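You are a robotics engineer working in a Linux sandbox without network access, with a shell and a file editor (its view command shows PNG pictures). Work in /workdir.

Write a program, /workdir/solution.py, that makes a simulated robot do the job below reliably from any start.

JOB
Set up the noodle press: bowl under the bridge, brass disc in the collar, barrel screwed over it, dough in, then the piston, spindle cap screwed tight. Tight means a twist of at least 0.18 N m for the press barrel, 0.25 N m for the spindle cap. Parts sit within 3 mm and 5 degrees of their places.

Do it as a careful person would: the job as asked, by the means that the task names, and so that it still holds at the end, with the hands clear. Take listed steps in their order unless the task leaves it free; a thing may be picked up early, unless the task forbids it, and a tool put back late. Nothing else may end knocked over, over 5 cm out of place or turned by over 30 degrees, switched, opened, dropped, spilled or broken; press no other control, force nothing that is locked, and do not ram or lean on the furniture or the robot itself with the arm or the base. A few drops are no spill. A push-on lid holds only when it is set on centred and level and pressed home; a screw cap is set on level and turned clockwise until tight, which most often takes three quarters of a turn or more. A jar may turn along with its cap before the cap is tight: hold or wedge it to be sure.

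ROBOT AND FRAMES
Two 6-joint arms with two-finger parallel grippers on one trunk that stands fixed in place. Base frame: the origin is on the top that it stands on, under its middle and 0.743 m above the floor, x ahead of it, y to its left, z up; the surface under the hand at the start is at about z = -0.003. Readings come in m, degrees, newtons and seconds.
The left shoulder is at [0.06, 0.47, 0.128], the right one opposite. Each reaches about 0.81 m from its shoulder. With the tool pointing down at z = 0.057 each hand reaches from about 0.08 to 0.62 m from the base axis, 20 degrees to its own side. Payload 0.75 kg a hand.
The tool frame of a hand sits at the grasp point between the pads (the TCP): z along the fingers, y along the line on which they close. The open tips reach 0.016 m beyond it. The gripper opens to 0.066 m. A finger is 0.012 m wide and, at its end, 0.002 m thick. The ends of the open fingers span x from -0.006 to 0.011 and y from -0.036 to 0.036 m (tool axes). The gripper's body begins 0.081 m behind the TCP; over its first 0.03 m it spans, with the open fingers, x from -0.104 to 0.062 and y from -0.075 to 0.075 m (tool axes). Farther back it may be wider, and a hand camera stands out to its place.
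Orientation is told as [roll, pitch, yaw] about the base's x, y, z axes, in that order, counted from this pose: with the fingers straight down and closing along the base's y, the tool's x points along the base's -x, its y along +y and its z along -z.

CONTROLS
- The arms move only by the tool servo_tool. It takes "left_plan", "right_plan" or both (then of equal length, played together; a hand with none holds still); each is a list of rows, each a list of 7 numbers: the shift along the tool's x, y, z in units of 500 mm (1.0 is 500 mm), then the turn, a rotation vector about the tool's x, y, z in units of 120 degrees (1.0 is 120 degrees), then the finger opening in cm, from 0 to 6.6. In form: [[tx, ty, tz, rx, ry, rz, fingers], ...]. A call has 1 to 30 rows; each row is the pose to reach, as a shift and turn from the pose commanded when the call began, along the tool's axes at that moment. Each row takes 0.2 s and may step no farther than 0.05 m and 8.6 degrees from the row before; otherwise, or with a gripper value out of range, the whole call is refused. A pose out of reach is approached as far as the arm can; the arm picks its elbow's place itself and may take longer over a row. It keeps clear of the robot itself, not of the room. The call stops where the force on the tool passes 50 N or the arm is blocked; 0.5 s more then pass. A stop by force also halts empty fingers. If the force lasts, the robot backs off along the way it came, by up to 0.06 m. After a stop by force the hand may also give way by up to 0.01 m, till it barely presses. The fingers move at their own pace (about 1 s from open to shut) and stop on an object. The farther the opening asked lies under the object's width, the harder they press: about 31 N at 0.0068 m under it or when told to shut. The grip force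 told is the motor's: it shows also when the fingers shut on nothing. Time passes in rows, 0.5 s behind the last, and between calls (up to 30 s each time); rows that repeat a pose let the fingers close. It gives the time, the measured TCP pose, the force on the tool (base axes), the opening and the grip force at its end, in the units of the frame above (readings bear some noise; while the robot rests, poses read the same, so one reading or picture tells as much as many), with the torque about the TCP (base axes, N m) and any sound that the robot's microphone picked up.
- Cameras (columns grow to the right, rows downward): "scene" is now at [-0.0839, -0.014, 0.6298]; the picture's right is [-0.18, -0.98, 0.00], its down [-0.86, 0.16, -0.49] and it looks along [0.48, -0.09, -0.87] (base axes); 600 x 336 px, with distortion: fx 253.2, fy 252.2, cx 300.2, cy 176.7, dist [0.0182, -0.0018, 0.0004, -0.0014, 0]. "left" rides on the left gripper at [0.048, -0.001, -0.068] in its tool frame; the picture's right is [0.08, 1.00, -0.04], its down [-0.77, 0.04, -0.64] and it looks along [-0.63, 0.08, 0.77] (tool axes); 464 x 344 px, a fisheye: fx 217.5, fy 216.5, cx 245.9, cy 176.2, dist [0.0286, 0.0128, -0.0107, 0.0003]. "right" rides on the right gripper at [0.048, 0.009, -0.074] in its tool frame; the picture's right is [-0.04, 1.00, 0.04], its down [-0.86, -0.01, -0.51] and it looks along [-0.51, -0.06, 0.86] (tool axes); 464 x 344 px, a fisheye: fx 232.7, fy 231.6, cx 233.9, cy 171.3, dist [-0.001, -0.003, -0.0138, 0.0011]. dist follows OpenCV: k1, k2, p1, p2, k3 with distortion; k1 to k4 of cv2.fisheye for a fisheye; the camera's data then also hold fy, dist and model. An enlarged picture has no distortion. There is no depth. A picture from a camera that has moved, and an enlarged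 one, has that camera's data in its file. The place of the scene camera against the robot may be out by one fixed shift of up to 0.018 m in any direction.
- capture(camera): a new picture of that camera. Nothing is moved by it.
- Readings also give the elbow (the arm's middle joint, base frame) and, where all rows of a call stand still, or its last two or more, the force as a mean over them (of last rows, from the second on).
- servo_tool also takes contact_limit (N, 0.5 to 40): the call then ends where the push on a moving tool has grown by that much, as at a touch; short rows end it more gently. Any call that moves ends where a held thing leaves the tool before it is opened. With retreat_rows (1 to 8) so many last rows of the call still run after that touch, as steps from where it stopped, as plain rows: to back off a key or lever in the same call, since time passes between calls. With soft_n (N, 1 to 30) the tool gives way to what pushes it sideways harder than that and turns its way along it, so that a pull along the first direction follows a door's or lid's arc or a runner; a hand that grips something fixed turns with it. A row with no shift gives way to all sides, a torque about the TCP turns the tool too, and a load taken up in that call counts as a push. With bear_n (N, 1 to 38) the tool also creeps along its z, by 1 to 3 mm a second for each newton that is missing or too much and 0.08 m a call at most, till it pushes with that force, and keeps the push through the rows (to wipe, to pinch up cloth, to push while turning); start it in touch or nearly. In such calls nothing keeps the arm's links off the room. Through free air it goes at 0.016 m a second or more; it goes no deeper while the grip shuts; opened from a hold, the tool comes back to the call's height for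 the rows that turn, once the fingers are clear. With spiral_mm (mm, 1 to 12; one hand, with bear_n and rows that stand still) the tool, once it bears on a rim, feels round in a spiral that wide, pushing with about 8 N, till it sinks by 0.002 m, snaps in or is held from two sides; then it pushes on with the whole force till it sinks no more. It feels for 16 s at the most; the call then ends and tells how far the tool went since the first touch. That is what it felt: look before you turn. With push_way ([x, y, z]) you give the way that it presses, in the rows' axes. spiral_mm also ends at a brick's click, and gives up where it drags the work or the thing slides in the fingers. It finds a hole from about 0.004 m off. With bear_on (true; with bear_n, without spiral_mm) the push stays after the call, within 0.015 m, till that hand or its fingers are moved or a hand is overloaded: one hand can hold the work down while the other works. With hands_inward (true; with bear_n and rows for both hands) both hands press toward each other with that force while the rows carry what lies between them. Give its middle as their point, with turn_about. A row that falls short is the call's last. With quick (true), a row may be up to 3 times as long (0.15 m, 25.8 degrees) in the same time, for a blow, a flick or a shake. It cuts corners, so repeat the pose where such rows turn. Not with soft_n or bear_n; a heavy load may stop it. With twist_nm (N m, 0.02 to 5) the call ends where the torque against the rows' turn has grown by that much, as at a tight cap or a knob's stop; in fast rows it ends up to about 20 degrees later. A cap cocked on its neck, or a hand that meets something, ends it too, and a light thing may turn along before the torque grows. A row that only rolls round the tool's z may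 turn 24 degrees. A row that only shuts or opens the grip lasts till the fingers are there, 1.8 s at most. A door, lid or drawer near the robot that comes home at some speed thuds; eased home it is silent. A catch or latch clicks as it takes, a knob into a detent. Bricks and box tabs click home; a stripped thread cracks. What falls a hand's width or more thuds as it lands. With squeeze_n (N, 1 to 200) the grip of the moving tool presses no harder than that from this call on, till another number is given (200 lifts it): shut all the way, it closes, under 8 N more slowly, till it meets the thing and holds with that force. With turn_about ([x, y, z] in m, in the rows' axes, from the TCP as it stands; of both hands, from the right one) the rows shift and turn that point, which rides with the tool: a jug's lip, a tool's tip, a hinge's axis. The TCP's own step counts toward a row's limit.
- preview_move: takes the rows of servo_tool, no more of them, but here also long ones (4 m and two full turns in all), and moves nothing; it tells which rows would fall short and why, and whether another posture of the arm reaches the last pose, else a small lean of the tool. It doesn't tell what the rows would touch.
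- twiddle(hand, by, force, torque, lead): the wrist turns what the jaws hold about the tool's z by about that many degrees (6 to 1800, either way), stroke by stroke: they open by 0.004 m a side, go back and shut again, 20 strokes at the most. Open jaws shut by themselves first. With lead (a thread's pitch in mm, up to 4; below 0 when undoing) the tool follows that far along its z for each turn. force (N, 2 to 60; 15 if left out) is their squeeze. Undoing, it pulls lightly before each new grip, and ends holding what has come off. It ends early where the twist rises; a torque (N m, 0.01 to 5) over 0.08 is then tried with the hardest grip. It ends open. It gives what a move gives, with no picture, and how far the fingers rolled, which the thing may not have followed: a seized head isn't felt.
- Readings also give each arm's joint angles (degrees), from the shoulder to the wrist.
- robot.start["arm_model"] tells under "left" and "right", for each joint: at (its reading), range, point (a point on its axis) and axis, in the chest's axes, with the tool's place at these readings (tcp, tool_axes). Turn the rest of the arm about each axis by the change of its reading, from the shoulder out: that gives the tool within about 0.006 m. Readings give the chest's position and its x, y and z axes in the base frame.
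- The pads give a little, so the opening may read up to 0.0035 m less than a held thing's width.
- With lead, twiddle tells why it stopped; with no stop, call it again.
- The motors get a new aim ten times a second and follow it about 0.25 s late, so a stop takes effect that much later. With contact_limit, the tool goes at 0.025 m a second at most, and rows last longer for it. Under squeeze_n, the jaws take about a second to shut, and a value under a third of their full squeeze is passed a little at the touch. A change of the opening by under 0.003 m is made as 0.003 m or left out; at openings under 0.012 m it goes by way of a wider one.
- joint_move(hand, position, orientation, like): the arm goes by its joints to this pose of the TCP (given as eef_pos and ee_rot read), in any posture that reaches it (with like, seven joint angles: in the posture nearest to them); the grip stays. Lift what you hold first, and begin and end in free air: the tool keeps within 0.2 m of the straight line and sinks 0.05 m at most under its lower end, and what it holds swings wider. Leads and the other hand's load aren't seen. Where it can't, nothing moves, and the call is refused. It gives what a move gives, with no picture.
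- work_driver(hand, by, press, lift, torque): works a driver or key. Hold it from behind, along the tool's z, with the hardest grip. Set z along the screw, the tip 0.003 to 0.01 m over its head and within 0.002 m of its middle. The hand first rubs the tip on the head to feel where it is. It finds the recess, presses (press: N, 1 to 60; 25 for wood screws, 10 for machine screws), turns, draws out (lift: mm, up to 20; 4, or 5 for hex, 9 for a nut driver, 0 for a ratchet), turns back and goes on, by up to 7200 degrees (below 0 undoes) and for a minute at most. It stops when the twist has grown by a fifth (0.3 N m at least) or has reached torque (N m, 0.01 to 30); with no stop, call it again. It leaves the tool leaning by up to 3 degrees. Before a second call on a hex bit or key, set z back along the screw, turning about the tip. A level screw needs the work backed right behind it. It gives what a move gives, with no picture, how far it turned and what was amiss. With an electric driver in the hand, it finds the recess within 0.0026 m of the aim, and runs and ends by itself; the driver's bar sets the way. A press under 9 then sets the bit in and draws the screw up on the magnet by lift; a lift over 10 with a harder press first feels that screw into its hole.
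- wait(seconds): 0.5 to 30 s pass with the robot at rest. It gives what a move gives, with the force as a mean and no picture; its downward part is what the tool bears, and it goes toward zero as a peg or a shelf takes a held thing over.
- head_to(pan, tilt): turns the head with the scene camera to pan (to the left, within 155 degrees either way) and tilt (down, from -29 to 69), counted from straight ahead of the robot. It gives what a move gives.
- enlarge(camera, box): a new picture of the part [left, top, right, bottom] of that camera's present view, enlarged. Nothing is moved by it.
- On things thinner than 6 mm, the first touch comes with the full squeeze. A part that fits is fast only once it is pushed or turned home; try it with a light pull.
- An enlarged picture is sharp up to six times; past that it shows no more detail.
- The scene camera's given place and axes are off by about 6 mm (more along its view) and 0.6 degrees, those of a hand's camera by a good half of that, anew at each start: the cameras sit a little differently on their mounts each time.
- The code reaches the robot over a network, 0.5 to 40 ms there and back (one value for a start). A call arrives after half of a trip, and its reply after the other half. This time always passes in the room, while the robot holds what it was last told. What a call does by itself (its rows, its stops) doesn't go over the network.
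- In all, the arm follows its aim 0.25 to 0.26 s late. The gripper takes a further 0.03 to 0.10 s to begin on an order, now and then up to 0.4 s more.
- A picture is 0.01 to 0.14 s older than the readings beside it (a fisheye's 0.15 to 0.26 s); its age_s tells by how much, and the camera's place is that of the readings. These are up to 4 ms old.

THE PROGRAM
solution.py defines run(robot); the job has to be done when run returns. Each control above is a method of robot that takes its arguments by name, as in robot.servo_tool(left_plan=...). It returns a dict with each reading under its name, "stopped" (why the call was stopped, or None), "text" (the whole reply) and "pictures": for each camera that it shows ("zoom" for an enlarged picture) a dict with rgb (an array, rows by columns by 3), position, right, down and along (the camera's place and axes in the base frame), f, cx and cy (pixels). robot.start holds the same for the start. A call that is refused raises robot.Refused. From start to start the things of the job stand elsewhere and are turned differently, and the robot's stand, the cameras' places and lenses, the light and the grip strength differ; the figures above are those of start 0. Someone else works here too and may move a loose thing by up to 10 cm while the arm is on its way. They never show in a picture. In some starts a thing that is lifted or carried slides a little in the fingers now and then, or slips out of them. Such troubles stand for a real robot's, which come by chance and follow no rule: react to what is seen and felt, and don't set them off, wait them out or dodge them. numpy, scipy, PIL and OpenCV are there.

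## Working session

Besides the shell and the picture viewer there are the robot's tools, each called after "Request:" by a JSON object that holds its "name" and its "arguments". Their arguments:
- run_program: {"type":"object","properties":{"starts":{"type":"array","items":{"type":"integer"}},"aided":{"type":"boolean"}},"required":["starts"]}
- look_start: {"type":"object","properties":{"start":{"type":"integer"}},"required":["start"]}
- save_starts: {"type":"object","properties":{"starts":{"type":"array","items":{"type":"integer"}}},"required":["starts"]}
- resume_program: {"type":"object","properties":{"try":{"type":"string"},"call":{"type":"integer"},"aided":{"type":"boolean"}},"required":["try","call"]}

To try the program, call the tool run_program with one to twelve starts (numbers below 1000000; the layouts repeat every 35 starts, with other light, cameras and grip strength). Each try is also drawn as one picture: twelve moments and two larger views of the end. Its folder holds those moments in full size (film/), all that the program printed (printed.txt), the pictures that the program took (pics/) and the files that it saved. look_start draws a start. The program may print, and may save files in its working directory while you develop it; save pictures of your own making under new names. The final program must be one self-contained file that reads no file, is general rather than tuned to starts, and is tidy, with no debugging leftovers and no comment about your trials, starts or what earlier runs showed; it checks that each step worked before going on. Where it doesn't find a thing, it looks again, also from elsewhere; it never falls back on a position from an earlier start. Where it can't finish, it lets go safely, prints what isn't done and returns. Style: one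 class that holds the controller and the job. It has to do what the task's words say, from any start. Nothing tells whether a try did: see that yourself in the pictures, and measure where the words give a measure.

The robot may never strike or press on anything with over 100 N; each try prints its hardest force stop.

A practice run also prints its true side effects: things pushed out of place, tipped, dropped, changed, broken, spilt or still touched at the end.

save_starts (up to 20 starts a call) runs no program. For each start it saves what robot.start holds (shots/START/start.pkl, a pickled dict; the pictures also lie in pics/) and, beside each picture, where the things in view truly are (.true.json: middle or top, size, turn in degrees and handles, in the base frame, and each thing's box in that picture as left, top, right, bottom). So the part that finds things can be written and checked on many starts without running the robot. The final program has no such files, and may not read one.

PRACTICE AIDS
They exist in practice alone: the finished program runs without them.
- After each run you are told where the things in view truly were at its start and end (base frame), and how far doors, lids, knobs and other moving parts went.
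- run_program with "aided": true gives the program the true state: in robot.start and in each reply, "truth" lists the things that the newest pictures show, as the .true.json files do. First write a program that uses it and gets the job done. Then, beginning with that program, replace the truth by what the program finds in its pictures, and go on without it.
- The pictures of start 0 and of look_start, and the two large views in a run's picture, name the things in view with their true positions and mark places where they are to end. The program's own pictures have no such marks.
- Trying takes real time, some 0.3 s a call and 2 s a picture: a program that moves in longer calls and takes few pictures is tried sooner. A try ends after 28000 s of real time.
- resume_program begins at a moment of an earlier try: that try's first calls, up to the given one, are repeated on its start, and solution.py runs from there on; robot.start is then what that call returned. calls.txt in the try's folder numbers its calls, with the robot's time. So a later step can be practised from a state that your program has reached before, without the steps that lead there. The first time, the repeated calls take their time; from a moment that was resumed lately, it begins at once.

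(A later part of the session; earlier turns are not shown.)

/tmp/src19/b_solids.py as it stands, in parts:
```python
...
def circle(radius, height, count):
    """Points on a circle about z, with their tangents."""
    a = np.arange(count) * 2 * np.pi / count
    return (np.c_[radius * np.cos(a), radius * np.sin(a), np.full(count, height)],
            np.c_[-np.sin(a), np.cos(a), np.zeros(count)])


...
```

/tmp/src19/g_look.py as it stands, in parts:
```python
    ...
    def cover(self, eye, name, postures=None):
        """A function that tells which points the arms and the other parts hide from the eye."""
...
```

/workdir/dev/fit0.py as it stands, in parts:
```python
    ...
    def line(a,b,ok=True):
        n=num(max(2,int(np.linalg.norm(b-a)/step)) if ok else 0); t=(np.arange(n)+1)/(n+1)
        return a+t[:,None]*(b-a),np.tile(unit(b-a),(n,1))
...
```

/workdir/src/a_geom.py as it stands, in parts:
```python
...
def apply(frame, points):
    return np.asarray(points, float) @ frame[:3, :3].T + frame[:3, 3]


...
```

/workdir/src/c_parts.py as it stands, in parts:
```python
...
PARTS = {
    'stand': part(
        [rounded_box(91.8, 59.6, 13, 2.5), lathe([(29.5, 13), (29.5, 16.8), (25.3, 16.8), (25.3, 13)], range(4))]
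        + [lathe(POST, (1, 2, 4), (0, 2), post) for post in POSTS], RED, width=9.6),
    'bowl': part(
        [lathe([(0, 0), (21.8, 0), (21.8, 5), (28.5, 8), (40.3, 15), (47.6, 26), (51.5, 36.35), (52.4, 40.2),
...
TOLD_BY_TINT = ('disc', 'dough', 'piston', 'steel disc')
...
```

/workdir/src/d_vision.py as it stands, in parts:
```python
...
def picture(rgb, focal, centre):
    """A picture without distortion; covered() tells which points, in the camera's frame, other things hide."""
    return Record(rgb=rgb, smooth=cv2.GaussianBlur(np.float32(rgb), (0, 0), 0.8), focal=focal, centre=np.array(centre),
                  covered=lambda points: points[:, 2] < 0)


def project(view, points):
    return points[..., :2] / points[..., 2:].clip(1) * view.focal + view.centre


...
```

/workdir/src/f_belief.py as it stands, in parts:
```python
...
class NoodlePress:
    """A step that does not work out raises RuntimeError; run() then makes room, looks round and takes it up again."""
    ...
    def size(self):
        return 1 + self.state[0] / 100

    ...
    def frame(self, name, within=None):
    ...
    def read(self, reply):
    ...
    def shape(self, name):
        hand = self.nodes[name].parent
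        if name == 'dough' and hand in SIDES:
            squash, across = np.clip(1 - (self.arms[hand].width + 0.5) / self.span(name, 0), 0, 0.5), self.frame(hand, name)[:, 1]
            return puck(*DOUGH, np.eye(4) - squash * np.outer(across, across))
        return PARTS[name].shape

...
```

Request:
{"name": "run_program", "arguments": {"starts": [6,8,9,3,5,7,12,14,18,20,23,29], "aided": true}}

```text
start 6: the program ran to its end; ended at 995 s after 708 calls; force stops 0; side effects: none; picture: runs/028_start6/film.png
truly, at the start (base frame, m): noodle press stand middle [0.254, 0.194, 0.051], turned -2.0 degrees; blue-rimmed bowl middle [0.253, -0.062, 0.027], turned -152.0 degrees; press bridge middle [0.421, -0.187, 0.014], turned 105.0 degrees; brass noodle disc middle [0.18, -0.164, 0.013], turned 119.0 degrees; rice dough roll middle [0.419, 0.154, 0.027], turned -145.0 degrees; green piston middle [0.498, 0.233, 0.017], turned 128.0 degrees; press barrel middle [0.292, 0.431, 0.023], turned 76.0 degrees; spindle cap middle [0.452, 0.336, 0.021], turned -176.0 degrees; blue board middle [0.34, -0.026, 0.0], turned 88.0 degrees; slotted steel disc middle [0.437, 0.054, 0.013], turned 88.0 degrees
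truly, at the end (base frame, m): noodle press stand middle [0.254, 0.195, 0.051], turned -2.0 degrees; blue-rimmed bowl middle [0.255, 0.194, 0.04], turned -151.0 degrees; press bridge middle [0.253, 0.195, 0.082], turned 177.0 degrees; brass noodle disc middle [0.253, 0.194, 0.093], turned 147.0 degrees; rice dough roll middle [0.25, 0.195, 0.122], turned -164.0 degrees; green piston middle [0.251, 0.195, 0.155], turned 105.0 degrees; press barrel middle [0.252, 0.195, 0.13], turned -134.0 degrees; spindle cap middle [0.251, 0.195, 0.217], turned 131.0 degrees; red gift box left lid wing middle [0.346, 0.735, -0.003], turned to 0.0 degrees (shut 90.0, open 0.0); red gift box left back ear middle [0.419, 0.764, -0.003], turned to 0.0 degrees (shut 90.0, open 0.0); red gift box left inner wall middle [0.523, 0.731, -0.003], turned to -0.0 degrees (shut 90.0, open 0.0); red gift box left wall top middle [0.508, 0.759, -0.003], turned to -0.0 degrees (shut 90.0, open 0.0); red gift box tuck flap middle [0.238, 0.784, -0.003], turned to -0.0 degrees (shut 90.0, open 0.0)
truly, parts that move: red gift box left lid wing turns from 90 (shut) to 0 (open) degrees: 0 at the start, 0 to 0 on the way, 0 at the end; red gift box left back ear turns from 90 (shut) to 0 (open) degrees: 0 at the start, 0 to 0 on the way, 0 at the end; red gift box left inner wall turns from 90 (shut) to 0 (open) degrees: -0 at the start, -0 to -0 on the way, -0 at the end; red gift box tuck flap turns from 90 (shut) to 0 (open) degrees: -0 at the start, -0 to -0 on the way, -0 at the end; red gift box left wall top turns from 90 (shut) to 0 (open) degrees: -0 at the start, -0 to -0 on the way, -0 at the end; red gift box lid turns from 90 (shut) to 0 (open) degrees: -0 at the start, -0 to -0 on the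 way, -0 at the end; red gift box left outer wall turns from 90 (shut) to 0 (open) degrees: -0 at the start, -0 to -0 on the way, -0 at the end
Setback: the bridge is not where it was
The noodle press is set up.

start 8: the program ran to its end; ended at 1061 s after 754 calls; force stops 0; side effects: none; picture: runs/028_start8/film.png
truly, at the start (base frame, m): noodle press stand middle [0.165, -0.035, 0.049], turned -86.0 degrees; blue-rimmed bowl middle [0.13, -0.265, 0.026], turned -102.0 degrees; press bridge middle [0.318, -0.219, 0.014], turned 73.0 degrees; brass noodle disc middle [0.448, -0.006, 0.012], turned -120.0 degrees; rice dough roll middle [0.285, 0.186, 0.026], turned -52.0 degrees; green piston middle [0.119, 0.106, 0.016], turned -148.0 degrees; press barrel middle [0.408, 0.206, 0.031], turned 158.0 degrees; spindle cap middle [0.274, 0.42, 0.017], turned -164.0 degrees; slotted steel disc middle [0.381, 0.108, 0.012], turned 90.0 degrees; blue board middle [0.283, 0.028, 0.0], turned 90.0 degrees
truly, at the end (base frame, m): noodle press stand middle [0.164, -0.034, 0.049], turned -86.0 degrees; blue-rimmed bowl middle [0.165, -0.034, 0.039], turned -144.0 degrees; press bridge middle [0.164, -0.034, 0.08], turned 94.0 degrees; brass noodle disc middle [0.164, -0.034, 0.089], turned -88.0 degrees; rice dough roll middle [0.162, -0.034, 0.117], turned -65.0 degrees; green piston middle [0.164, -0.033, 0.149], turned -140.0 degrees; press barrel middle [0.164, -0.034, 0.125], turned -84.0 degrees; spindle cap middle [0.164, -0.034, 0.208], turned -124.0 degrees; red gift box left inner wall middle [0.35, 0.757, -0.003], turned to -0.0 degrees (shut 90.0, open 0.0); slotted steel disc middle [0.381, 0.108, 0.012], turned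 90.0 degrees; red gift box left wall top middle [0.349, 0.789, -0.003], turned to -0.0 degrees (shut 90.0, open 0.0)
truly, parts that move: red gift box left inner wall turns from 90 (shut) to 0 (open) degrees: -0 at the start, -0 to -0 on the way, -0 at the end; red gift box left wall top turns from 90 (shut) to 0 (open) degrees: -0 at the start, -0 to -0 on the way, -0 at the end; red gift box left outer wall turns from 90 (shut) to 0 (open) degrees: -0 at the start, -0 to -0 on the way, -0 at the end; red gift box left back ear turns from 90 (shut) to 0 (open) degrees: 0 at the start, 0 to 0 on the way, 0 at the end; red gift box left lid wing turns from 90 (shut) to 0 (open) degrees: 0 at the start, 0 to 0 on the way, 0 at the end; red gift box left front ear turns from 90 (shut) to 0 (open) degrees: -0 at the start, -0 to -0 on the way, -0 at the end
The noodle press is set up.

start 9: the program ran to its end; ended at 1093 s after 779 calls; force stops 0; side effects: none; picture: runs/028_start9/film.png
truly, at the start (base frame, m): noodle press stand middle [0.154, 0.053, 0.046], turned -86.0 degrees; blue-rimmed bowl middle [0.214, -0.22, 0.025], turned -171.0 degrees; press bridge middle [0.441, -0.109, 0.012], turned 172.0 degrees; brass noodle disc middle [0.526, 0.309, 0.01], turned 151.0 degrees; rice dough roll middle [0.36, 0.182, 0.025], turned 108.0 degrees; green piston middle [0.472, 0.221, 0.015], turned 161.0 degrees; press barrel middle [0.331, -0.018, 0.03], turned -102.0 degrees; spindle cap middle [0.289, 0.371, 0.018], turned 33.0 degrees; blue board middle [0.333, 0.031, -0.002], turned 82.0 degrees; slotted steel disc middle [0.437, 0.097, 0.01], turned 82.0 degrees
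truly, at the end (base frame, m): noodle press stand middle [0.154, 0.054, 0.046], turned -87.0 degrees; blue-rimmed bowl middle [0.152, 0.055, 0.035], turned -48.0 degrees; press bridge middle [0.15, 0.054, 0.077], turned -88.0 degrees; brass noodle disc middle [0.149, 0.054, 0.087], turned 94.0 degrees; rice dough roll middle [0.144, 0.054, 0.116], turned 62.0 degrees; green piston middle [0.142, 0.054, 0.149], turned 105.0 degrees; press barrel middle [0.146, 0.054, 0.124], turned 140.0 degrees; spindle cap middle [0.137, 0.055, 0.21], turned -176.0 degrees; red gift box left inner wall middle [0.482, 0.757, -0.005], turned to -0.0 degrees (shut 90.0, open 0.0); slotted steel disc middle [0.437, 0.098, 0.01], turned 82.0 degrees
truly, parts that move: red gift box left inner wall turns from 90 (shut) to 0 (open) degrees: -0 at the start, -0 to -0 on the way, -0 at the end
The noodle press is set up.

start 3: the program ran to its end; ended at 1060 s after 747 calls; force stops 0; side effects: none; picture: runs/028_start3/film.png
truly, at the start (base frame, m): noodle press stand middle [0.219, -0.016, 0.053], turned -10.0 degrees; blue-rimmed bowl middle [0.242, -0.18, 0.03], turned 63.0 degrees; press bridge middle [0.458, -0.165, 0.017], turned 110.0 degrees; brass noodle disc middle [0.491, 0.184, 0.016], turned 107.0 degrees; rice dough roll middle [0.385, 0.179, 0.03], turned -36.0 degrees; green piston middle [0.484, 0.317, 0.02], turned 151.0 degrees; press barrel middle [0.388, -0.065, 0.035], turned 109.0 degrees; spindle cap middle [0.229, 0.32, 0.024], turned 171.0 degrees; slotted steel disc middle [0.447, 0.086, 0.016], turned 91.0 degrees; blue board middle [0.355, 0.002, 0.004], turned 91.0 degrees
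truly, at the end (base frame, m): noodle press stand middle [0.219, -0.017, 0.053], turned -9.0 degrees; blue-rimmed bowl middle [0.22, -0.016, 0.043], turned 85.0 degrees; press bridge middle [0.219, -0.018, 0.084], turned 171.0 degrees; brass noodle disc middle [0.218, -0.018, 0.094], turned 54.0 degrees; rice dough roll middle [0.22, -0.017, 0.123], turned -56.0 degrees; press barrel middle [0.218, -0.018, 0.131], turned 173.0 degrees; spindle cap middle [0.216, -0.018, 0.217], turned 34.0 degrees; red gift box left inner wall middle [0.378, 0.79, 0.001], turned to -0.0 degrees (shut 90.0, open 0.0)
truly, parts that move: red gift box left inner wall turns from 90 (shut) to 0 (open) degrees: -0 at the start, -0 to -0 on the way, -0 at the end
Setback: the bridge is not where it was
The noodle press is set up.

start 5: the program ran to its end; ended at 1151 s after 843 calls; force stops 0; side effects: none; picture: runs/028_start5/film.png
truly, at the start (base frame, m): noodle press stand middle [0.175, -0.034, 0.055], turned 97.0 degrees; blue-rimmed bowl middle [0.16, -0.322, 0.031], turned 76.0 degrees; press bridge middle [0.425, -0.256, 0.018], turned 76.0 degrees; brass noodle disc middle [0.348, 0.124, 0.016], turned 108.0 degrees; rice dough roll middle [0.373, 0.343, 0.021], turned 176.0 degrees; green piston middle [0.468, -0.021, 0.021], turned -101.0 degrees; press barrel middle [0.19, 0.232, 0.036], turned 179.0 degrees; spindle cap middle [0.52, 0.201, 0.024], turned -28.0 degrees; blue board middle [0.319, -0.048, 0.004], turned 84.0 degrees; slotted steel disc middle [0.424, 0.02, 0.016], turned 84.0 degrees
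truly, at the end (base frame, m): noodle press stand middle [0.173, -0.035, 0.055], turned 96.0 degrees; blue-rimmed bowl middle [0.174, -0.033, 0.045], turned 52.0 degrees; press bridge middle [0.173, -0.034, 0.087], turned 95.0 degrees; brass noodle disc middle [0.173, -0.035, 0.097], turned 66.0 degrees; rice dough roll middle [0.171, -0.034, 0.126], turned 114.0 degrees; press barrel middle [0.173, -0.034, 0.134], turned -77.0 degrees; spindle cap middle [0.173, -0.034, 0.221], turned -114.0 degrees; red gift box left inner wall middle [0.446, 0.715, 0.001], turned to -0.0 degrees (shut 90.0, open 0.0); red gift box left wall top middle [0.448, 0.747, 0.001], turned to -0.0 degrees (shut 90.0, open 0.0); red gift box left outer wall middle [0.45, 0.78, 0.001], turned to -0.0 degrees (shut 90.0, open 0.0); red gift box left back ear middle [0.375, 0.797, 0.001], turned to 0.0 degrees (shut 90.0, open 0.0); red gift box left lid wing middle [0.297, 0.811, 0.001], turned to 0.0 degrees (shut 90.0, open 0.0)
truly, parts that move: red gift box left inner wall turns from 90 (shut) to 0 (open) degrees: -0 at the start, -0 to -0 on the way, -0 at the end; red gift box left wall top turns from 90 (shut) to 0 (open) degrees: -0 at the start, -0 to -0 on the way, -0 at the end; red gift box left outer wall turns from 90 (shut) to 0 (open) degrees: -0 at the start, -0 to -0 on the way, -0 at the end; red gift box left back ear turns from 90 (shut) to 0 (open) degrees: 0 at the start, 0 to 0 on the way, 0 at the end; red gift box left lid wing turns from 90 (shut) to 0 (open) degrees: 0 at the start, 0 to 0 on the way, 0 at the end
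Setback: stopped in row 9 (right hand): the held thing left the tool; the commanded pose is now the measured one
The noodle press is set up.

start 7: the program ran to its end; ended at 1192 s after 884 calls; force stops 0; side effects: none; picture: runs/028_start7/film.png
truly, at the start (base frame, m): noodle press stand middle [0.208, -0.126, 0.052], turned -29.0 degrees; blue-rimmed bowl middle [0.24, -0.324, 0.029], turned 129.0 degrees; press bridge middle [0.417, -0.126, 0.016], turned -63.0 degrees; brass noodle disc middle [0.287, 0.181, 0.015], turned 119.0 degrees; rice dough roll middle [0.224, 0.359, 0.019], turned -76.0 degrees; green piston middle [0.448, 0.049, 0.019], turned -147.0 degrees; press barrel middle [0.312, 0.299, 0.024], turned 98.0 degrees; spindle cap middle [0.276, 0.069, 0.027], turned -118.0 degrees; slotted steel disc middle [0.392, 0.022, 0.015], turned 97.0 degrees; blue board middle [0.307, -0.07, 0.003], turned 97.0 degrees
truly, at the end (base frame, m): noodle press stand middle [0.208, -0.127, 0.052], turned -29.0 degrees; blue-rimmed bowl middle [0.209, -0.126, 0.042], turned 173.0 degrees; press bridge middle [0.208, -0.126, 0.082], turned -29.0 degrees; brass noodle disc middle [0.208, -0.126, 0.092], turned -122.0 degrees; rice dough roll middle [0.209, -0.126, 0.12], turned 141.0 degrees; green piston middle [0.208, -0.127, 0.152], turned -147.0 degrees; press barrel middle [0.208, -0.126, 0.127], turned -28.0 degrees; spindle cap middle [0.208, -0.126, 0.21], turned 162.0 degrees; red gift box left inner wall middle [0.284, 0.733, 0.0], turned to -0.0 degrees (shut 90.0, open 0.0); red gift box left wall top middle [0.281, 0.765, 0.0], turned to -0.0 degrees (shut 90.0, open 0.0); red gift box left outer wall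 middle [0.278, 0.798, 0.0], turned to -0.0 degrees (shut 90.0, open 0.0); red gift box left front ear middle [0.353, 0.817, 0.0], turned to -0.0 degrees (shut 90.0, open 0.0)
truly, parts that move: red gift box left inner wall turns from 90 (shut) to 0 (open) degrees: -0 at the start, -0 to -0 on the way, -0 at the end; red gift box left wall top turns from 90 (shut) to 0 (open) degrees: -0 at the start, -0 to -0 on the way, -0 at the end; red gift box left outer wall turns from 90 (shut) to 0 (open) degrees: -0 at the start, -0 to -0 on the way, -0 at the end; red gift box left front ear turns from 90 (shut) to 0 (open) degrees: -0 at the start, -0 to -0 on the way, -0 at the end; red gift box left back ear turns from 90 (shut) to 0 (open) degrees: 0 at the start, 0 to 0 on the way, 0 at the end; red gift box left lid wing turns from 90 (shut) to 0 (open) degrees: 0 at the start, 0 to 0 on the way, 0 at the end
Setback: the dough is not where it was
Setback: the dough is not found
Setback: the dough does not sit right
Setback: the dough is not found
The noodle press is set up.

start 12: the program ran to its end; ended at 969 s after 777 calls; force stops 0; side effects: none; picture: runs/028_start12/film.png
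truly, at the start (base frame, m): noodle press stand middle [0.181, 0.026, 0.046], turned -174.0 degrees; blue-rimmed bowl middle [0.299, -0.259, 0.023], turned 119.0 degrees; press bridge middle [0.406, -0.183, 0.01], turned -68.0 degrees; brass noodle disc middle [0.39, -0.027, 0.008], turned -138.0 degrees; rice dough roll middle [0.425, 0.206, 0.023], turned 160.0 degrees; green piston middle [0.459, -0.106, 0.013], turned 115.0 degrees; press barrel middle [0.256, 0.191, 0.028], turned 139.0 degrees; spindle cap middle [0.124, 0.278, 0.019], turned -91.0 degrees; slotted steel disc middle [0.388, 0.085, 0.008], turned 98.0 degrees; blue board middle [0.303, -0.008, -0.004], turned 98.0 degrees
truly, at the end (base frame, m): noodle press stand middle [0.181, 0.026, 0.046], turned -174.0 degrees; blue-rimmed bowl middle [0.182, 0.026, 0.036], turned -143.0 degrees; press bridge middle [0.181, 0.025, 0.078], turned 6.0 degrees; brass noodle disc middle [0.181, 0.026, 0.088], turned -113.0 degrees; rice dough roll middle [0.178, 0.024, 0.117], turned 107.0 degrees; green piston middle [0.459, -0.106, 0.013], turned 115.0 degrees; press barrel middle [0.18, 0.025, 0.126], turned 3.0 degrees; spindle cap middle [0.124, 0.278, 0.019], turned -91.0 degrees; red gift box left inner wall middle [0.364, 0.776, -0.007], turned to -0.0 degrees (shut 90.0, open 0.0); red gift box left wall top middle [0.363, 0.808, -0.007], turned to -0.0 degrees (shut 90.0, open 0.0); slotted steel disc middle [0.388, 0.085, 0.008], turned 98.0 degrees
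truly, parts that move: red gift box left inner wall turns from 90 (shut) to 0 (open) degrees: -0 at the start, -0 to -0 on the way, -0 at the end; red gift box left wall top turns from 90 (shut) to 0 (open) degrees: -0 at the start, -0 to -0 on the way, -0 at the end
Setback: the dough is not where it was
Setback: the dough is not where it was
Setback: the dough is not where it was
Setback: the dough is not where it was
Setback: the dough is not where it was
Setback: the dough is not where it was
Setback: the dough is not where it was
Setback: the dough is not where it was
Setback: the dough is not where it was
Setback: the dough is not where it was
Setback: the dough does not sit right
Setback: the dough is not found
Setback: there is no way to take the dough
Setback: there is no way to take the dough
Not done: dough, piston, cap

start 14: the program ran to its end; ended at 1096 s after 778 calls; force stops 0; side effects: none; picture: runs/028_start14/film.png
truly, at the start (base frame, m): noodle press stand middle [0.172, -0.035, 0.048], turned 94.0 degrees; blue-rimmed bowl middle [0.249, -0.353, 0.025], turned 33.0 degrees; press bridge middle [0.388, -0.177, 0.012], turned -107.0 degrees; brass noodle disc middle [0.309, 0.107, 0.01], turned 154.0 degrees; rice dough roll middle [0.403, 0.128, 0.025], turned 164.0 degrees; green piston middle [0.332, 0.22, 0.015], turned 180.0 degrees; press barrel middle [0.144, 0.175, 0.029], turned -106.0 degrees; spindle cap middle [0.307, 0.346, 0.014], turned -77.0 degrees; blue board middle [0.3, -0.039, -0.002], turned 92.0 degrees; slotted steel disc middle [0.39, 0.048, 0.01], turned 92.0 degrees
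truly, at the end (base frame, m): noodle press stand middle [0.169, -0.036, 0.048], turned 93.0 degrees; blue-rimmed bowl middle [0.169, -0.036, 0.038], turned 140.0 degrees; press bridge middle [0.169, -0.036, 0.08], turned -88.0 degrees; brass noodle disc middle [0.169, -0.036, 0.09], turned 127.0 degrees; rice dough roll middle [0.165, -0.037, 0.119], turned 142.0 degrees; green piston middle [0.166, -0.036, 0.153], turned 147.0 degrees; press barrel middle [0.167, -0.037, 0.127], turned -87.0 degrees; spindle cap middle [0.165, -0.037, 0.214], turned -90.0 degrees; red gift box left inner wall middle [0.371, 0.692, -0.005], turned to -0.0 degrees (shut 90.0, open 0.0); red gift box left wall top middle [0.364, 0.723, -0.005], turned to -0.0 degrees (shut 90.0, open 0.0); red gift box left back ear middle [0.279, 0.748, -0.005], turned to 0.0 degrees (shut 90.0, open 0.0); red gift box left outer wall middle [0.356, 0.755, -0.005], turned to -0.0 degrees (shut 90.0, open 0.0); red gift box left lid wing middle [0.201, 0.738, -0.005], turned to 0.0 degrees (shut 90.0, open 0.0); red gift box left front ear middle [0.429, 0.784, -0.005], turned to -0.0 degrees (shut 90.0, open 0.0)
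truly, parts that move: red gift box left inner wall turns from 90 (shut) to 0 (open) degrees: -0 at the start, -0 to -0 on the way, -0 at the end; red gift box left wall top turns from 90 (shut) to 0 (open) degrees: -0 at the start, -0 to -0 on the way, -0 at the end; red gift box left back ear turns from 90 (shut) to 0 (open) degrees: 0 at the start, 0 to 0 on the way, 0 at the end; red gift box left outer wall turns from 90 (shut) to 0 (open) degrees: -0 at the start, -0 to -0 on the way, -0 at the end; red gift box left lid wing turns from 90 (shut) to 0 (open) degrees: 0 at the start, 0 to 0 on the way, 0 at the end; red gift box left front ear turns from 90 (shut) to 0 (open) degrees: -0 at the start, -0 to -0 on the way, -0 at the end
The noodle press is set up.

start 18: the program ran to its end; ended at 1069 s after 751 calls; force stops 0; side effects: none; picture: runs/028_start18/film.png
truly, at the start (base frame, m): noodle press stand middle [0.314, -0.006, 0.047], turned 137.0 degrees; blue-rimmed bowl middle [0.265, -0.379, 0.024], turned -135.0 degrees; press bridge middle [0.472, -0.287, 0.011], turned 58.0 degrees; brass noodle disc middle [0.23, -0.295, 0.01], turned -168.0 degrees; rice dough roll middle [0.295, -0.181, 0.023], turned 160.0 degrees; green piston middle [0.474, 0.153, 0.014], turned -23.0 degrees; press barrel middle [0.419, 0.297, 0.02], turned 121.0 degrees; spindle cap middle [0.323, 0.269, 0.012], turned -64.0 degrees; slotted steel disc middle [0.458, -0.031, 0.01], turned 93.0 degrees; blue board middle [0.367, -0.115, -0.002], turned 93.0 degrees
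truly, at the end (base frame, m): noodle press stand middle [0.315, -0.007, 0.047], turned 137.0 degrees; blue-rimmed bowl middle [0.315, -0.008, 0.037], turned -75.0 degrees; press bridge middle [0.314, -0.007, 0.078], turned 137.0 degrees; brass noodle disc middle [0.314, -0.006, 0.087], turned -151.0 degrees; rice dough roll middle [0.313, -0.006, 0.116], turned 172.0 degrees; green piston middle [0.314, -0.007, 0.148], turned -53.0 degrees; press barrel middle [0.314, -0.007, 0.123], turned -118.0 degrees; spindle cap middle [0.314, -0.007, 0.207], turned 108.0 degrees; red gift box left inner wall middle [0.398, 0.654, -0.006], turned to -0.0 degrees (shut 90.0, open 0.0); red gift box left wall top middle [0.397, 0.686, -0.006], turned to -0.0 degrees (shut 90.0, open 0.0); red gift box left outer wall middle [0.395, 0.719, -0.006], turned to -0.0 degrees (shut 90.0, open 0.0); red gift box left back ear middle [0.318, 0.728, -0.006], turned to 0.0 degrees (shut 90.0, open 0.0); red gift box left lid wing middle [0.239, 0.732, -0.006], turned to 0.0 degrees (shut 90.0, open 0.0); red gift box left front ear middle [0.472, 0.734, -0.006], turned to -0.0 degrees (shut 90.0, open 0.0); blue board middle [0.367, -0.116, -0.002], turned 93.0 degrees
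truly, parts that move: red gift box left inner wall turns from 90 (shut) to 0 (open) degrees: -0 at the start, -0 to -0 on the way, -0 at the end; red gift box left wall top turns from 90 (shut) to 0 (open) degrees: -0 at the start, -0 to -0 on the way, -0 at the end; red gift box left outer wall turns from 90 (shut) to 0 (open) degrees: -0 at the start, -0 to -0 on the way, -0 at the end; red gift box left back ear turns from 90 (shut) to 0 (open) degrees: 0 at the start, 0 to 0 on the way, 0 at the end; red gift box left lid wing turns from 90 (shut) to 0 (open) degrees: 0 at the start, 0 to 0 on the way, 0 at the end; red gift box left front ear turns from 90 (shut) to 0 (open) degrees: -0 at the start, -0 to -0 on the way, -0 at the end
Setback: the bowl does not sit right
Setback: stopped in row 6 (left hand): the held thing left the tool; the commanded pose is now the measured one
The noodle press is set up.

start 20: the program ran to its end; ended at 1026 s after 713 calls; force stops 0; side effects: none; picture: runs/028_start20/film.png
truly, at the start (base frame, m): noodle press stand middle [0.196, -0.022, 0.054], turned -71.0 degrees; blue-rimmed bowl middle [0.167, -0.286, 0.03], turned -111.0 degrees; press bridge middle [0.369, -0.259, 0.017], turned 117.0 degrees; brass noodle disc middle [0.327, 0.237, 0.015], turned 164.0 degrees; rice dough roll middle [0.266, 0.095, 0.03], turned 142.0 degrees; green piston middle [0.194, 0.306, 0.02], turned -176.0 degrees; press barrel middle [0.343, 0.102, 0.035], turned -114.0 degrees; spindle cap middle [0.201, 0.201, 0.028], turned -14.0 degrees; blue board middle [0.291, -0.047, 0.003], turned 82.0 degrees; slotted steel disc middle [0.394, 0.02, 0.015], turned 82.0 degrees
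truly, at the end (base frame, m): noodle press stand middle [0.196, -0.021, 0.054], turned -72.0 degrees; blue-rimmed bowl middle [0.197, -0.019, 0.044], turned -45.0 degrees; press bridge middle [0.196, -0.02, 0.085], turned 108.0 degrees; brass noodle disc middle [0.196, -0.02, 0.096], turned 122.0 degrees; rice dough roll middle [0.196, -0.02, 0.124], turned 118.0 degrees; green piston middle [0.195, -0.021, 0.158], turned 100.0 degrees; press barrel middle [0.196, -0.02, 0.132], turned -25.0 degrees; spindle cap middle [0.196, -0.02, 0.219], turned -115.0 degrees; red gift box left inner wall middle [0.42, 0.734, 0.0], turned to -0.0 degrees (shut 90.0, open 0.0); red gift box left wall top middle [0.422, 0.766, 0.0], turned to -0.0 degrees (shut 90.0, open 0.0); red gift box left outer wall middle [0.424, 0.799, 0.0], turned to -0.0 degrees (shut 90.0, open 0.0)
truly, parts that move: red gift box left inner wall turns from 90 (shut) to 0 (open) degrees: -0 at the start, -0 to -0 on the way, -0 at the end; red gift box left wall top turns from 90 (shut) to 0 (open) degrees: -0 at the start, -0 to -0 on the way, -0 at the end; red gift box left outer wall turns from 90 (shut) to 0 (open) degrees: -0 at the start, -0 to -0 on the way, -0 at the end; red gift box left back ear turns from 90 (shut) to 0 (open) degrees: 0 at the start, 0 to 0 on the way, 0 at the end
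The noodle press is set up.

start 23: the program ran to its end; ended at 1028 s after 741 calls; force stops 0; side effects: none; picture: runs/028_start23/film.png
truly, at the start (base frame, m): noodle press stand middle [0.2, 0.088, 0.048], turned -165.0 degrees; blue-rimmed bowl middle [0.223, -0.154, 0.024], turned -57.0 degrees; press bridge middle [0.382, -0.088, 0.011], turned 98.0 degrees; brass noodle disc middle [0.428, 0.348, 0.009], turned -142.0 degrees; rice dough roll middle [0.448, 0.19, 0.024], turned -79.0 degrees; green piston middle [0.315, 0.193, 0.014], turned 104.0 degrees; press barrel middle [0.267, 0.297, 0.029], turned -35.0 degrees; spindle cap middle [0.321, 0.43, 0.016], turned 179.0 degrees; blue board middle [0.279, 0.049, -0.003], turned 81.0 degrees; slotted steel disc middle [0.388, 0.113, 0.009], turned 81.0 degrees
truly, at the end (base frame, m): noodle press stand middle [0.199, 0.088, 0.048], turned -166.0 degrees; blue-rimmed bowl middle [0.199, 0.087, 0.038], turned -14.0 degrees; press bridge middle [0.199, 0.088, 0.08], turned -167.0 degrees; brass noodle disc middle [0.199, 0.089, 0.09], turned 172.0 degrees; rice dough roll middle [0.198, 0.089, 0.12], turned -124.0 degrees; green piston middle [0.199, 0.088, 0.153], turned 80.0 degrees; press barrel middle [0.199, 0.088, 0.128], turned -94.0 degrees; spindle cap middle [0.199, 0.088, 0.215], turned 10.0 degrees; slotted steel disc middle [0.388, 0.113, 0.009], turned 81.0 degrees
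truly, parts that move: red gift box left lid wing turns from 90 (shut) to 0 (open) degrees: 0 at the start, 0 to 0 on the way, 0 at the end; red gift box left inner wall turns from 90 (shut) to 0 (open) degrees: -0 at the start, -0 to -0 on the way, -0 at the end; red gift box left back ear turns from 90 (shut) to 0 (open) degrees: 0 at the start, 0 to 0 on the way, 0 at the end; red gift box left wall top turns from 90 (shut) to 0 (open) degrees: -0 at the start, -0 to -0 on the way, -0 at the end; red gift box left outer wall turns from 90 (shut) to 0 (open) degrees: -0 at the start, -0 to -0 on the way, -0 at the end; red gift box tuck flap turns from 90 (shut) to 0 (open) degrees: -0 at the start, -0 to -0 on the way, -0 at the end
Setback: the bridge is held awkwardly
The noodle press is set up.

start 29: the program ran to its end; ended at 987 s after 704 calls; force stops 0; side effects: none; picture: runs/028_start29/film.png
truly, at the start (base frame, m): noodle press stand middle [0.236, -0.028, 0.053], turned -162.0 degrees; blue-rimmed bowl middle [0.26, -0.285, 0.029], turned -132.0 degrees; press bridge middle [0.426, -0.21, 0.016], turned 173.0 degrees; brass noodle disc middle [0.491, -0.114, 0.014], turned 57.0 degrees; rice dough roll middle [0.279, 0.314, 0.019], turned -138.0 degrees; green piston middle [0.117, 0.156, 0.019], turned -131.0 degrees; press barrel middle [0.357, 0.157, 0.034], turned -6.0 degrees; spindle cap middle [0.257, 0.221, 0.027], turned -145.0 degrees; blue board middle [0.317, -0.061, 0.002], turned 102.0 degrees; slotted steel disc middle [0.397, 0.037, 0.014], turned 102.0 degrees
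truly, at the end (base frame, m): noodle press stand middle [0.235, -0.028, 0.053], turned -162.0 degrees; blue-rimmed bowl middle [0.237, -0.028, 0.043], turned -129.0 degrees; press bridge middle [0.234, -0.028, 0.085], turned -162.0 degrees; brass noodle disc middle [0.234, -0.028, 0.096], turned 73.0 degrees; rice dough roll middle [0.232, -0.029, 0.125], turned -173.0 degrees; green piston middle [0.235, -0.028, 0.158], turned -121.0 degrees; press barrel middle [0.234, -0.028, 0.133], turned 119.0 degrees; spindle cap middle [0.234, -0.028, 0.22], turned 19.0 degrees; red gift box left inner wall middle [0.356, 0.707, -0.001], turned to -0.0 degrees (shut 90.0, open 0.0); red gift box left wall top middle [0.354, 0.739, -0.001], turned to -0.0 degrees (shut 90.0, open 0.0); red gift box left outer wall middle [0.352, 0.772, -0.001], turned to -0.0 degrees (shut 90.0, open 0.0); red gift box left back ear middle [0.274, 0.778, -0.001], turned to 0.0 degrees (shut 90.0, open 0.0); red gift box left front ear middle [0.428, 0.789, -0.001], turned to -0.0 degrees (shut 90.0, open 0.0); red gift box left lid wing middle [0.195, 0.78, -0.001], turned to 0.0 degrees (shut 90.0, open 0.0)
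truly, parts that move: red gift box left inner wall turns from 90 (shut) to 0 (open) degrees: -0 at the start, -0 to -0 on the way, -0 at the end; red gift box left wall top turns from 90 (shut) to 0 (open) degrees: -0 at the start, -0 to -0 on the way, -0 at the end; red gift box left outer wall turns from 90 (shut) to 0 (open) degrees: -0 at the start, -0 to -0 on the way, -0 at the end; red gift box left back ear turns from 90 (shut) to 0 (open) degrees: 0 at the start, 0 to 0 on the way, 0 at the end; red gift box left front ear turns from 90 (shut) to 0 (open) degrees: -0 at the start, -0 to -0 on the way, -0 at the end; red gift box left lid wing turns from 90 (shut) to 0 (open) degrees: 0 at the start, 0 to 0 on the way, 0 at the end
The noodle press is set up.
```

```bash
cd /workdir; grep -h "end \[" runs/028*/log.txt | cut -c1-60 | tr '\n' ';'; echo; grep -E "dough" runs/028_start12/log.txt | grep -v "route\|checkpoint" | cut -c1-140 | sed -n '1,14p'; echo ...; grep -E "dough" runs/028_start12/log.txt | grep -v "route\|checkpoint" | cut -c1-140 | tail -32 | head -24; echo; grep -E "dough" runs/028_start7/log.txt | grep "BAD\|SETB\|seated" | cut -c1-140
```

```text
== 777 t969.2 real1862 cpu234 top1.5 size1.020 end ['dough',;== 778 t1096.4 real2227 cpu154 top3.3 size1.017 end [];== 751 t1069.3 real2052 cpu176 top2.8 size0.982 end [];== 713 t1025.5 real2018 cpu153 top9.9 size1.008 end [];== 741 t1028.4 real2076 cpu149 top2.7 size1.020 end [];== 704 t987.2 real1953 cpu146 top8.2 size1.019 end [];== 747 t1060.3 real2147 cpu170 top8.7 size1.005 end [];== 843 t1150.7 real2297 cpu180 top11.1 size1.017 end [];== 708 t994.8 real1939 cpu168 top3.8 size1.020 end [];== 884 t1192.1 real2299 cpu209 top7.6 size0.970 end [];== 754 t1060.9 real2126 cpu151 top6.4 size0.974 end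 [];== 779 t1093.4 real2255 cpu147 top3.6 size1.007 end [];
 16 look scene dough sc 0.88 sh 1.00 odd 0 [0.8 0.7 -2.7 0. 0. -0.] err [-13.1 4.3 9.4] tilt 0.4/0
= 19 seek scene [('stand', [172.0, 32.0, 12.0], 0), ('bowl', [289.0, -249.0, 11.0], 0), ('bridge', [394.0, -174.0, 11.0], 1), ('disc', [379.
 35 look scene dough sc 0.88 sh 1.00 odd 0 [0.1 0.1 -0.5 -0. -0. 0.] err [-5.7 -0. 2.7] tilt 0.1/0
 54 look scene dough sc 0.88 sh 1.00 odd 0 [0.2 0.1 -0.7 -0. 0. -0.] err [-5.2 0.1 1.3] tilt 0.1/0
 91 look scene dough sc 0.87 sh 1.00 odd 0 [0.2 0.1 -0.6 -0. 0. -0.] err [-5.2 0.3 0.2] tilt 0.1/0
 129 look scene dough sc 0.88 sh 1.00 odd 0 [0.1 0.1 -0.5 0. -0. 0.] err [-5.1 0.6 0.2] tilt 0.1/0
 166 look scene dough sc 0.88 sh 1.00 odd 0 [0.1 0.1 -0.5 -0. -0. 0.] err [-5.8 0.8 -1.2] tilt 0.2/0
 202 look scene dough sc 0.88 sh 1.00 odd 0 [0.1 0.1 -0.5 0. 0. -0.] err [-5.9 0.2 -0.4] tilt 0.2/0
 398 look scene dough sc 0.88 sh 1.00 odd 0 [0.1 0.1 -0.4 -0. 0. -0.] err [-5.4 0.3 -0.4] tilt 0.2/0
 403 look left dough BAD 0.94 sh 1.00 odd 1 [-0. 2.1 -0.8 -0. 0.1 0.] err [-5.4 0.3 -0.4] tilt 0.2/0
== 403 t584.4 SETBACK the dough is not where it was pick grasp sight
 415 look scene dough sc 0.88 sh 1.00 odd 0 [1. 0.9 -3.3 -0. 0. -0.] err [-6. 0. 0.4] tilt 0.2/0
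= 415 seek scene [('dough', [420.0, 206.0, 1.0], 0)]
 417 look left dough BAD 0.87 sh 1.00 odd 1 [0.1 1.3 -0.8 0.1 0.1 0.1] err [-5.5 0.2 -0.3] tilt 0.2/0
...
 648 look left dough BAD 0.00 sh 0.00 odd 0 [0. 0. 0. 0. 0. 0.] err [-2.8 1.8 2.7] tilt 0.8/1
= 656 seek scene [('dough', None)]
= 663 seek left [('dough', None)]
 672 look right dough BAD 0.26 sh 1.00 odd 1 [10.7 9.7 -14.4 -0.3 1.5 -0.7] err [378. -299.4 -123.9] tilt 84.1/1
 673 look right dough BAD 0.26 sh 1.00 odd 1 [6. 5.9 -7.5 -0.1 1.2 -0.7] err [378.9 -299.5 -124.9] tilt 95.9/1
= 673 seek right [('dough', None)]
= 680 seek left [('dough', None)]
 688 look right dough BAD 0.00 sh 0.00 odd 0 [0. 0. 0. 0. 0. 0.] err [394.8 47.2 -101.7] tilt 88.0/1
 689 look right dough BAD 0.00 sh 0.00 odd 0 [0. 0. 0. 0. 0. 0.] err [395.8 48.7 -103.1] tilt 88.3/1
 690 look right dough BAD 0.00 sh 0.00 odd 0 [0. 0. 0. 0. 0. 0.] err [391.4 41.5 -102.1] tilt 91.6/1
= 690 seek right [('dough', None)]
== 691 t895.1 SETBACK the dough is not found survey expect
= 701 seek scene [('dough', None)]
= 708 seek left [('dough', None)]
 717 look right dough BAD 0.33 sh 1.00 odd 1 [-1.9 -3. 1.4 -2. 0.3 1.7] err [372.9 -300.4 -118.2] tilt 96.2/1
= 717 seek right [('dough', None)]
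 725 look left dough BAD 0.40 sh 1.00 odd 1 [0.1 -2.7 -0.7 2. 0.9 0.9] err [203.1 69.2 -107.5] tilt 2.2/1
= 725 seek left [('dough', None)]
 732 look right dough BAD 0.00 sh 0.00 odd 0 [0. 0. 0. 0. 0. 0.] err [395.2 53.1 -97.7] tilt 91.7/1
 733 look right dough sc 0.50 sh 1.00 odd 1 [-0.4 -7.6 17.3 0.2 -0.3 -0.4] err [391.3 -340.4 -154.3] tilt 89.4/1
= 733 seek right [('dough', [570.0, -338.0, -37.0], 89)]
== 734 t928.8 SETBACK there is no way to take the dough
= 751 seek left [('dough', None)]
 760 look right dough BAD 0.00 sh 0.00 odd 0 [0. 0. 0. 0. 0. 0.] err [51.7 285.3 -91.6] tilt 87.9/1

 16 look scene dough BAD 0.81 sh 1.00 odd 0 [-0.4 0.4 1.3 -0.3 0. -0.] err [8.8 9.6 -2.6] tilt 0.4/0
 17 look scene dough BAD 0.81 sh 1.00 odd 7 [-20.7 0.5 31.6 0.1 -4.7 2.5] err [-4.8 -8.2 23.2] tilt 5.3/0
 18 look scene dough BAD 0.45 sh 1.00 odd 1 [-4.2 -0.6 19. -1.6 1.4 -0.5] err [40. -184.5 33.8] tilt 16.1/0
 42 look scene dough BAD 0.82 sh 1.00 odd 7 [-19.9 1.2 29.9 -0.8 -4.6 2.4] err [-10.3 -17.2 25.5] tilt 5.2/0
 43 look scene dough BAD 0.81 sh 1.00 odd 7 [-20.8 -2.3 37.2 4.3 -2.3 1.2] err [-15. -19.2 30.6] tilt 4.9/0
 44 look scene dough BAD 0.44 sh 1.00 odd 0 [0.2 -2.2 9.3 1.5 0.6 -0.4] err [147.2 -336.7 11.9] tilt 1.1/0
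 205 look left dough BAD 0.92 sh 0.81 odd 3 [1.1 2.6 0.3 0.1 0.2 0.1] err [4.4 2.5 -1.3] tilt 0.4/0
 433 look left dough BAD 0.89 sh 1.00 odd 3 [1. 2.5 -1.6 -0.2 -0. -0.2] err [4.8 2.5 -1.5] tilt 0.4/0
== 433 t588.0 SETBACK the dough is not where it was pick grasp sight
 445 look scene dough BAD 0.83 sh 1.00 odd 0 [0.1 0.5 0.1 -0.4 -0. 0.] err [4.7 2.1 -0.5] tilt 0.7/0
 446 look scene dough BAD 0.83 sh 1.00 odd 0 [0. 0.5 0.2 -0.4 -0. 0.] err [4.5 1.9 -0.2] tilt 0.7/0
== 475 t625.9 SETBACK the dough is not found survey expect
= 506 seated dough True [0.7 0.8 50.5] 0.2
 510 look right dough BAD 0.27 sh 0.68 odd 2 [0.3 1. 1.6 0.4 0.7 1.4] err [2.7 0.9 49.6] tilt 0.1/0
 512 look left dough BAD 0.77 sh 0.21 odd 1 [-0.8 -0.9 -0.4 -0.4 -0.6 -0.9] err [1.5 0.5 -0.7] tilt 0.0/0
 514 look left dough BAD 0.00 sh 0.00 odd 0 [0. 0. 0. 0. 0. 0.] err [1.6 0.5 -0.6] tilt 0.2/0
 516 look left dough BAD 0.00 sh 0.00 odd 0 [0. 0. 0. 0. 0. 0.] err [1.7 0.6 -0.6] tilt 0.2/0
== 516 t684.1 SETBACK the dough does not sit right insert expect
 528 look left dough BAD 0.34 sh 1.00 odd 35 [19.9 6.9 -5.8 -2. -7.3 -4.5] err [2.1 0.4 51.9] tilt 0.2/0
 530 look right dough BAD 0.89 sh 0.92 odd 2 [-0.3 -1.4 -0.5 0.1 -0. -0.] err [1.8 1.7 -0.3] tilt 0.2/0
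 532 look right dough BAD 0.89 sh 0.44 odd 1 [-0.8 -1. -0.7 0.2 0.1 0.] err [1.8 1.7 -0.4] tilt 0.2/0
 534 look right dough BAD 0.87 sh 0.35 odd 1 [-1.1 -0.6 -0.6 0. 0.1 0.1] err [1.7 1.8 -0.4] tilt 0.2/0
== 571 t759.0 SETBACK the dough is not found survey expect
 581 look left dough BAD 0.40 sh 0.91 odd 58 [21.6 12. -19.8 -1.2 -5.2 -4.1] err [1.9 1.4 52.1] tilt 0.1/0
 583 look right dough BAD 0.84 sh 0.71 odd 2 [0.6 1.5 -0.2 -0.6 -0.9 -0.2] err [1.6 1.9 -0.5] tilt 0.1/0
= 585 seated dough True [0.4 0.5 0.4] 0.7
```

```bash
cd /workdir && cat > dev/tint2.py <<'E'
import sys,glob,pickle
exec(''.join(open(f).read() for f in sorted(glob.glob('src/*.py')))+open('dev/tail.py').read())
out=[]
for run in sorted(glob.glob('runs/02[78]*')+glob.glob('runs/026_start1')):
  F=pickle.load(open(f'{run}/fits.pkl','rb')); ZF=sorted(glob.glob(f'{run}/pics/*_zoom.png'),key=lambda f:int(f.split('/')[-1].split('_')[0]))
  cnt={}
  for f in F:
    n=f['name']
    if n not in TOLD_BY_TINT+('bowl','stand') or f['fit']['score']<0.5: continue
    k=(n,f['camera'],f['parent']); cnt[k]=cnt.get(k,0)+1
    if cnt[k]>2: continue
    s=NoodlePress.__new__(NoodlePress); vars(s).update(pickle.loads(f['snap']))
    eye=s.frame(f['camera']+' camera'); pts=apply(f['fit']['place'],PARTS[n].skin)
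    if not f['truth'] or norm(apply(eye,pts*s.size()).mean(0)[:2]-1000*np.array(f['truth']['centre'][:2]))>25: continue
    view=picture(cv2.imread(ZF[f['z']])[...,::-1].copy(),f['focal'],f['centre']); cov=s.cover(eye[:3,3],n)
    px=project(view,pts[~cov(apply(eye,pts*s.size()))]).astype(int); x,y=px[((px>=0)&(px<view.rgb.shape[1::-1])).all(1)].T
    if len(x)>20: out.append((run[5:],n,f['camera'],f['parent'],f['n'],view.smooth[y,x]))
pickle.dump(out,open('dev/tints.pkl','wb')); print(len(out))
E
python3 dev/tint2.py; cat > dev/tint3.py <<'E'
import pickle,numpy as np,cv2
T=pickle.load(open('dev/tints.pkl','rb'))
im=np.full((900,900,3),255,np.uint8); C={'disc':(0,160,220),'dough':(200,0,200),'piston':(0,170,0),'steel disc':(0,0,0),'bowl':(255,120,0),'stand':(0,0,255)}
P=lambda a,b:(int(560+a*450),int(220-b*450))
for v in np.arange(-1.4,1,0.2): cv2.line(im,P(v,-2),P(v,2),(225,)*3); cv2.line(im,P(-2,v),P(2,v),(225,)*3); cv2.putText(im,f'{v:.1f}',(P(v,0)[0],890),0,.4,0); cv2.putText(im,f'{v:.1f}',(2,P(0,v)[1]),0,.4,0)
for run,n,c,p,k,px in T:
    r=np.median(np.log((px[:,::2]+10)/(px[:,1:2]+10)),0)
    cv2.circle(im,P(*r),4 if p=='barrel' else 2,C[n],1 if p=='barrel' else -1)
cv2.imwrite('view/a.png',im)
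E
python3 dev/tint3.py
```

```text
800
```

View /workdir/view/a.png

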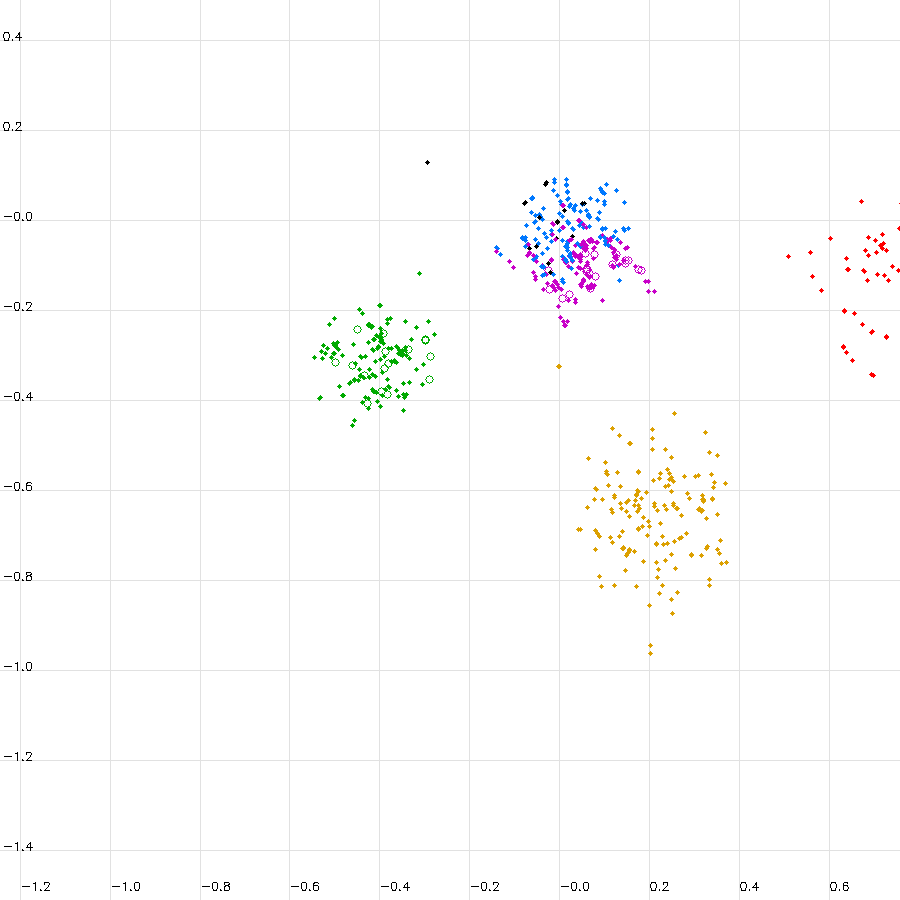

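```bash
cd /workdir && cat > dev/tint4.py <<'E'
import pickle,numpy as np
np.set_printoptions(suppress=True,precision=2)
T=pickle.load(open('dev/tints.pkl','rb'))
R=[(run,n,c,p,np.median(np.log((px[:,::2]+10)/(px[:,1:2]+10)),0)) for run,n,c,p,k,px in T]
W={}
for run,n,c,p,r in R:
    if n=='bowl': W.setdefault((run,c),[]).append(r)
print('within-camera spread of bowl',np.mean([np.std(v,0) for v in W.values() if len(v)>2],0), np.max([np.ptp(v,axis=0) for v in W.values()],0))
for name in ('dough','piston','disc','steel disc','stand'):
    A=np.array([r for run,n,c,p,r in R if n==name]); B=np.array([r-np.median(W[run,c],0) for run,n,c,p,r in R if n==name and (run,c) in W])
    print(name,len(A),len(B),'raw',A.mean(0),A.std(0),'| balanced',B.mean(0),B.std(0),B.min(0),B.max(0))
E
python3 dev/tint4.py
```

```text
within-camera spread of bowl [0.   0.01] [0.04 0.09]
dough 173 173 raw [ 0.05 -0.09] [0.06 0.05] | balanced [ 0.02 -0.08] [0.04 0.05] [-0.1  -0.23] [0.08 0.02]
piston 154 154 raw [-0.41 -0.31] [0.06 0.06] | balanced [-0.43 -0.29] [0.06 0.06] [-0.59 -0.48] [-0.27 -0.16]
disc 168 168 raw [ 0.21 -0.66] [0.09 0.1 ] | balanced [ 0.19 -0.64] [0.06 0.12] [ 0.01 -1.01] [ 0.3 -0.2]
steel disc 19 19 raw [-0.03  0.  ] [0.07 0.06] | balanced [-0.03  0.04] [0.09 0.04] [-0.42 -0.02] [0.02 0.17]
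stand 112 112 raw [ 0.76 -0.11] [0.1  0.11] | balanced [ 0.74 -0.09] [0.08 0.11] [ 0.54 -0.38] [0.93 0.09]
```

```bash
cd /workdir && cat dev/sv2.py | head -40; ls runs/028_start7 | head -8; ls runs/028_start7/pics | head -12; cat runs/028_start7/pics/003_zoom.json | head -c 700
```

```text
import sys,glob,pickle
sys.path.insert(0,'/workdir/dev'); from mont import mont
exec(''.join(open(f).read() for f in sorted(glob.glob('/workdir/src/*.py')))+open('dev/tail.py').read())
ims=[];lab=[]
for f in sorted(glob.glob('runs/018_*/survey.pkl'))[int(sys.argv[1])::2]:
    d=pickle.load(open(f,'rb')); E=camera_pose(d['raw']); T={TRUE.get(t['name'],t['name']):t for t in d['start']['truth']}
    u,v=np.meshgrid(np.arange(1120),np.arange(660)); P=np.stack([660-v,560-u,0*u],-1); C=apply(inverse(E),P)
    M=np.zeros((660,1120,3),np.uint8)
    for t in d['tiles']: cv2.remap(t['rgb'],np.float32(project(Record(**t),C)),None,cv2.INTER_LINEAR,dst=M,borderMode=cv2.BORDER_TRANSPARENT)
    D=pose(np.c_[-Y,-X,-Z],E[:3,3]); view=picture(M,E[2,3],[560-E[1,3],660-E[0,3]]); free=np.ones(M.shape[:2],bool); rng=np.random.default_rng(0); o=f.split('/')[1][9:]; t0=time.time()
    for n in ('stand','bowl','bridge','barrel','cap','dough','piston','disc','steel disc'):
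        r=search(view,PARTS[n],free,rng); sc,pl=r[0]; free&=~blot(view,apply(pl,PARTS[n].skin)); W=D@pl; mid=[0,0,PARTS[n].skin[:,2].max()/2]
        a=apply(W,mid)-E[:3,3]; b=np.array(T[n]['centre'])*1000-E[:3,3]; e=np.radians(angle(a,b))*norm(b); an=angle(W[:3,2],tpose(T[n])[:3,2])
        alt=[s for s,p in r if norm(apply(p,mid)-apply(pl,mid))>35 or 45<angle(p[:3,2],pl[:3,2])<(181 if n in('cap','barrel') else 135)]
        o+=f' {n[:3]} {sc:.2f}/{max(alt,default=0):.2f}'+(f' !!{e:.0f},{an:.0f}' if e>25 or 10<an<(170 if n=='dough' else 181) else '')
    print(o,f'{time.time()-t0:.0f}s')
calls.txt
ck_139_disc.pkl
ck_189_barrel.pkl
ck_232_barrel.pkl
ck_28_bowl.pkl
ck_426_dough.pkl
ck_434_dough.pkl
ck_475_dough.pkl
000_left.json
000_left.png
000_right.json
000_right.png
000_scene.json
000_scene.png
002_scene.json
002_scene.png
006_zoom.json
006_zoom.png
007_zoom.json
007_zoom.pngcat: runs/028_start7/pics/003_zoom.json: No such file or directory
```

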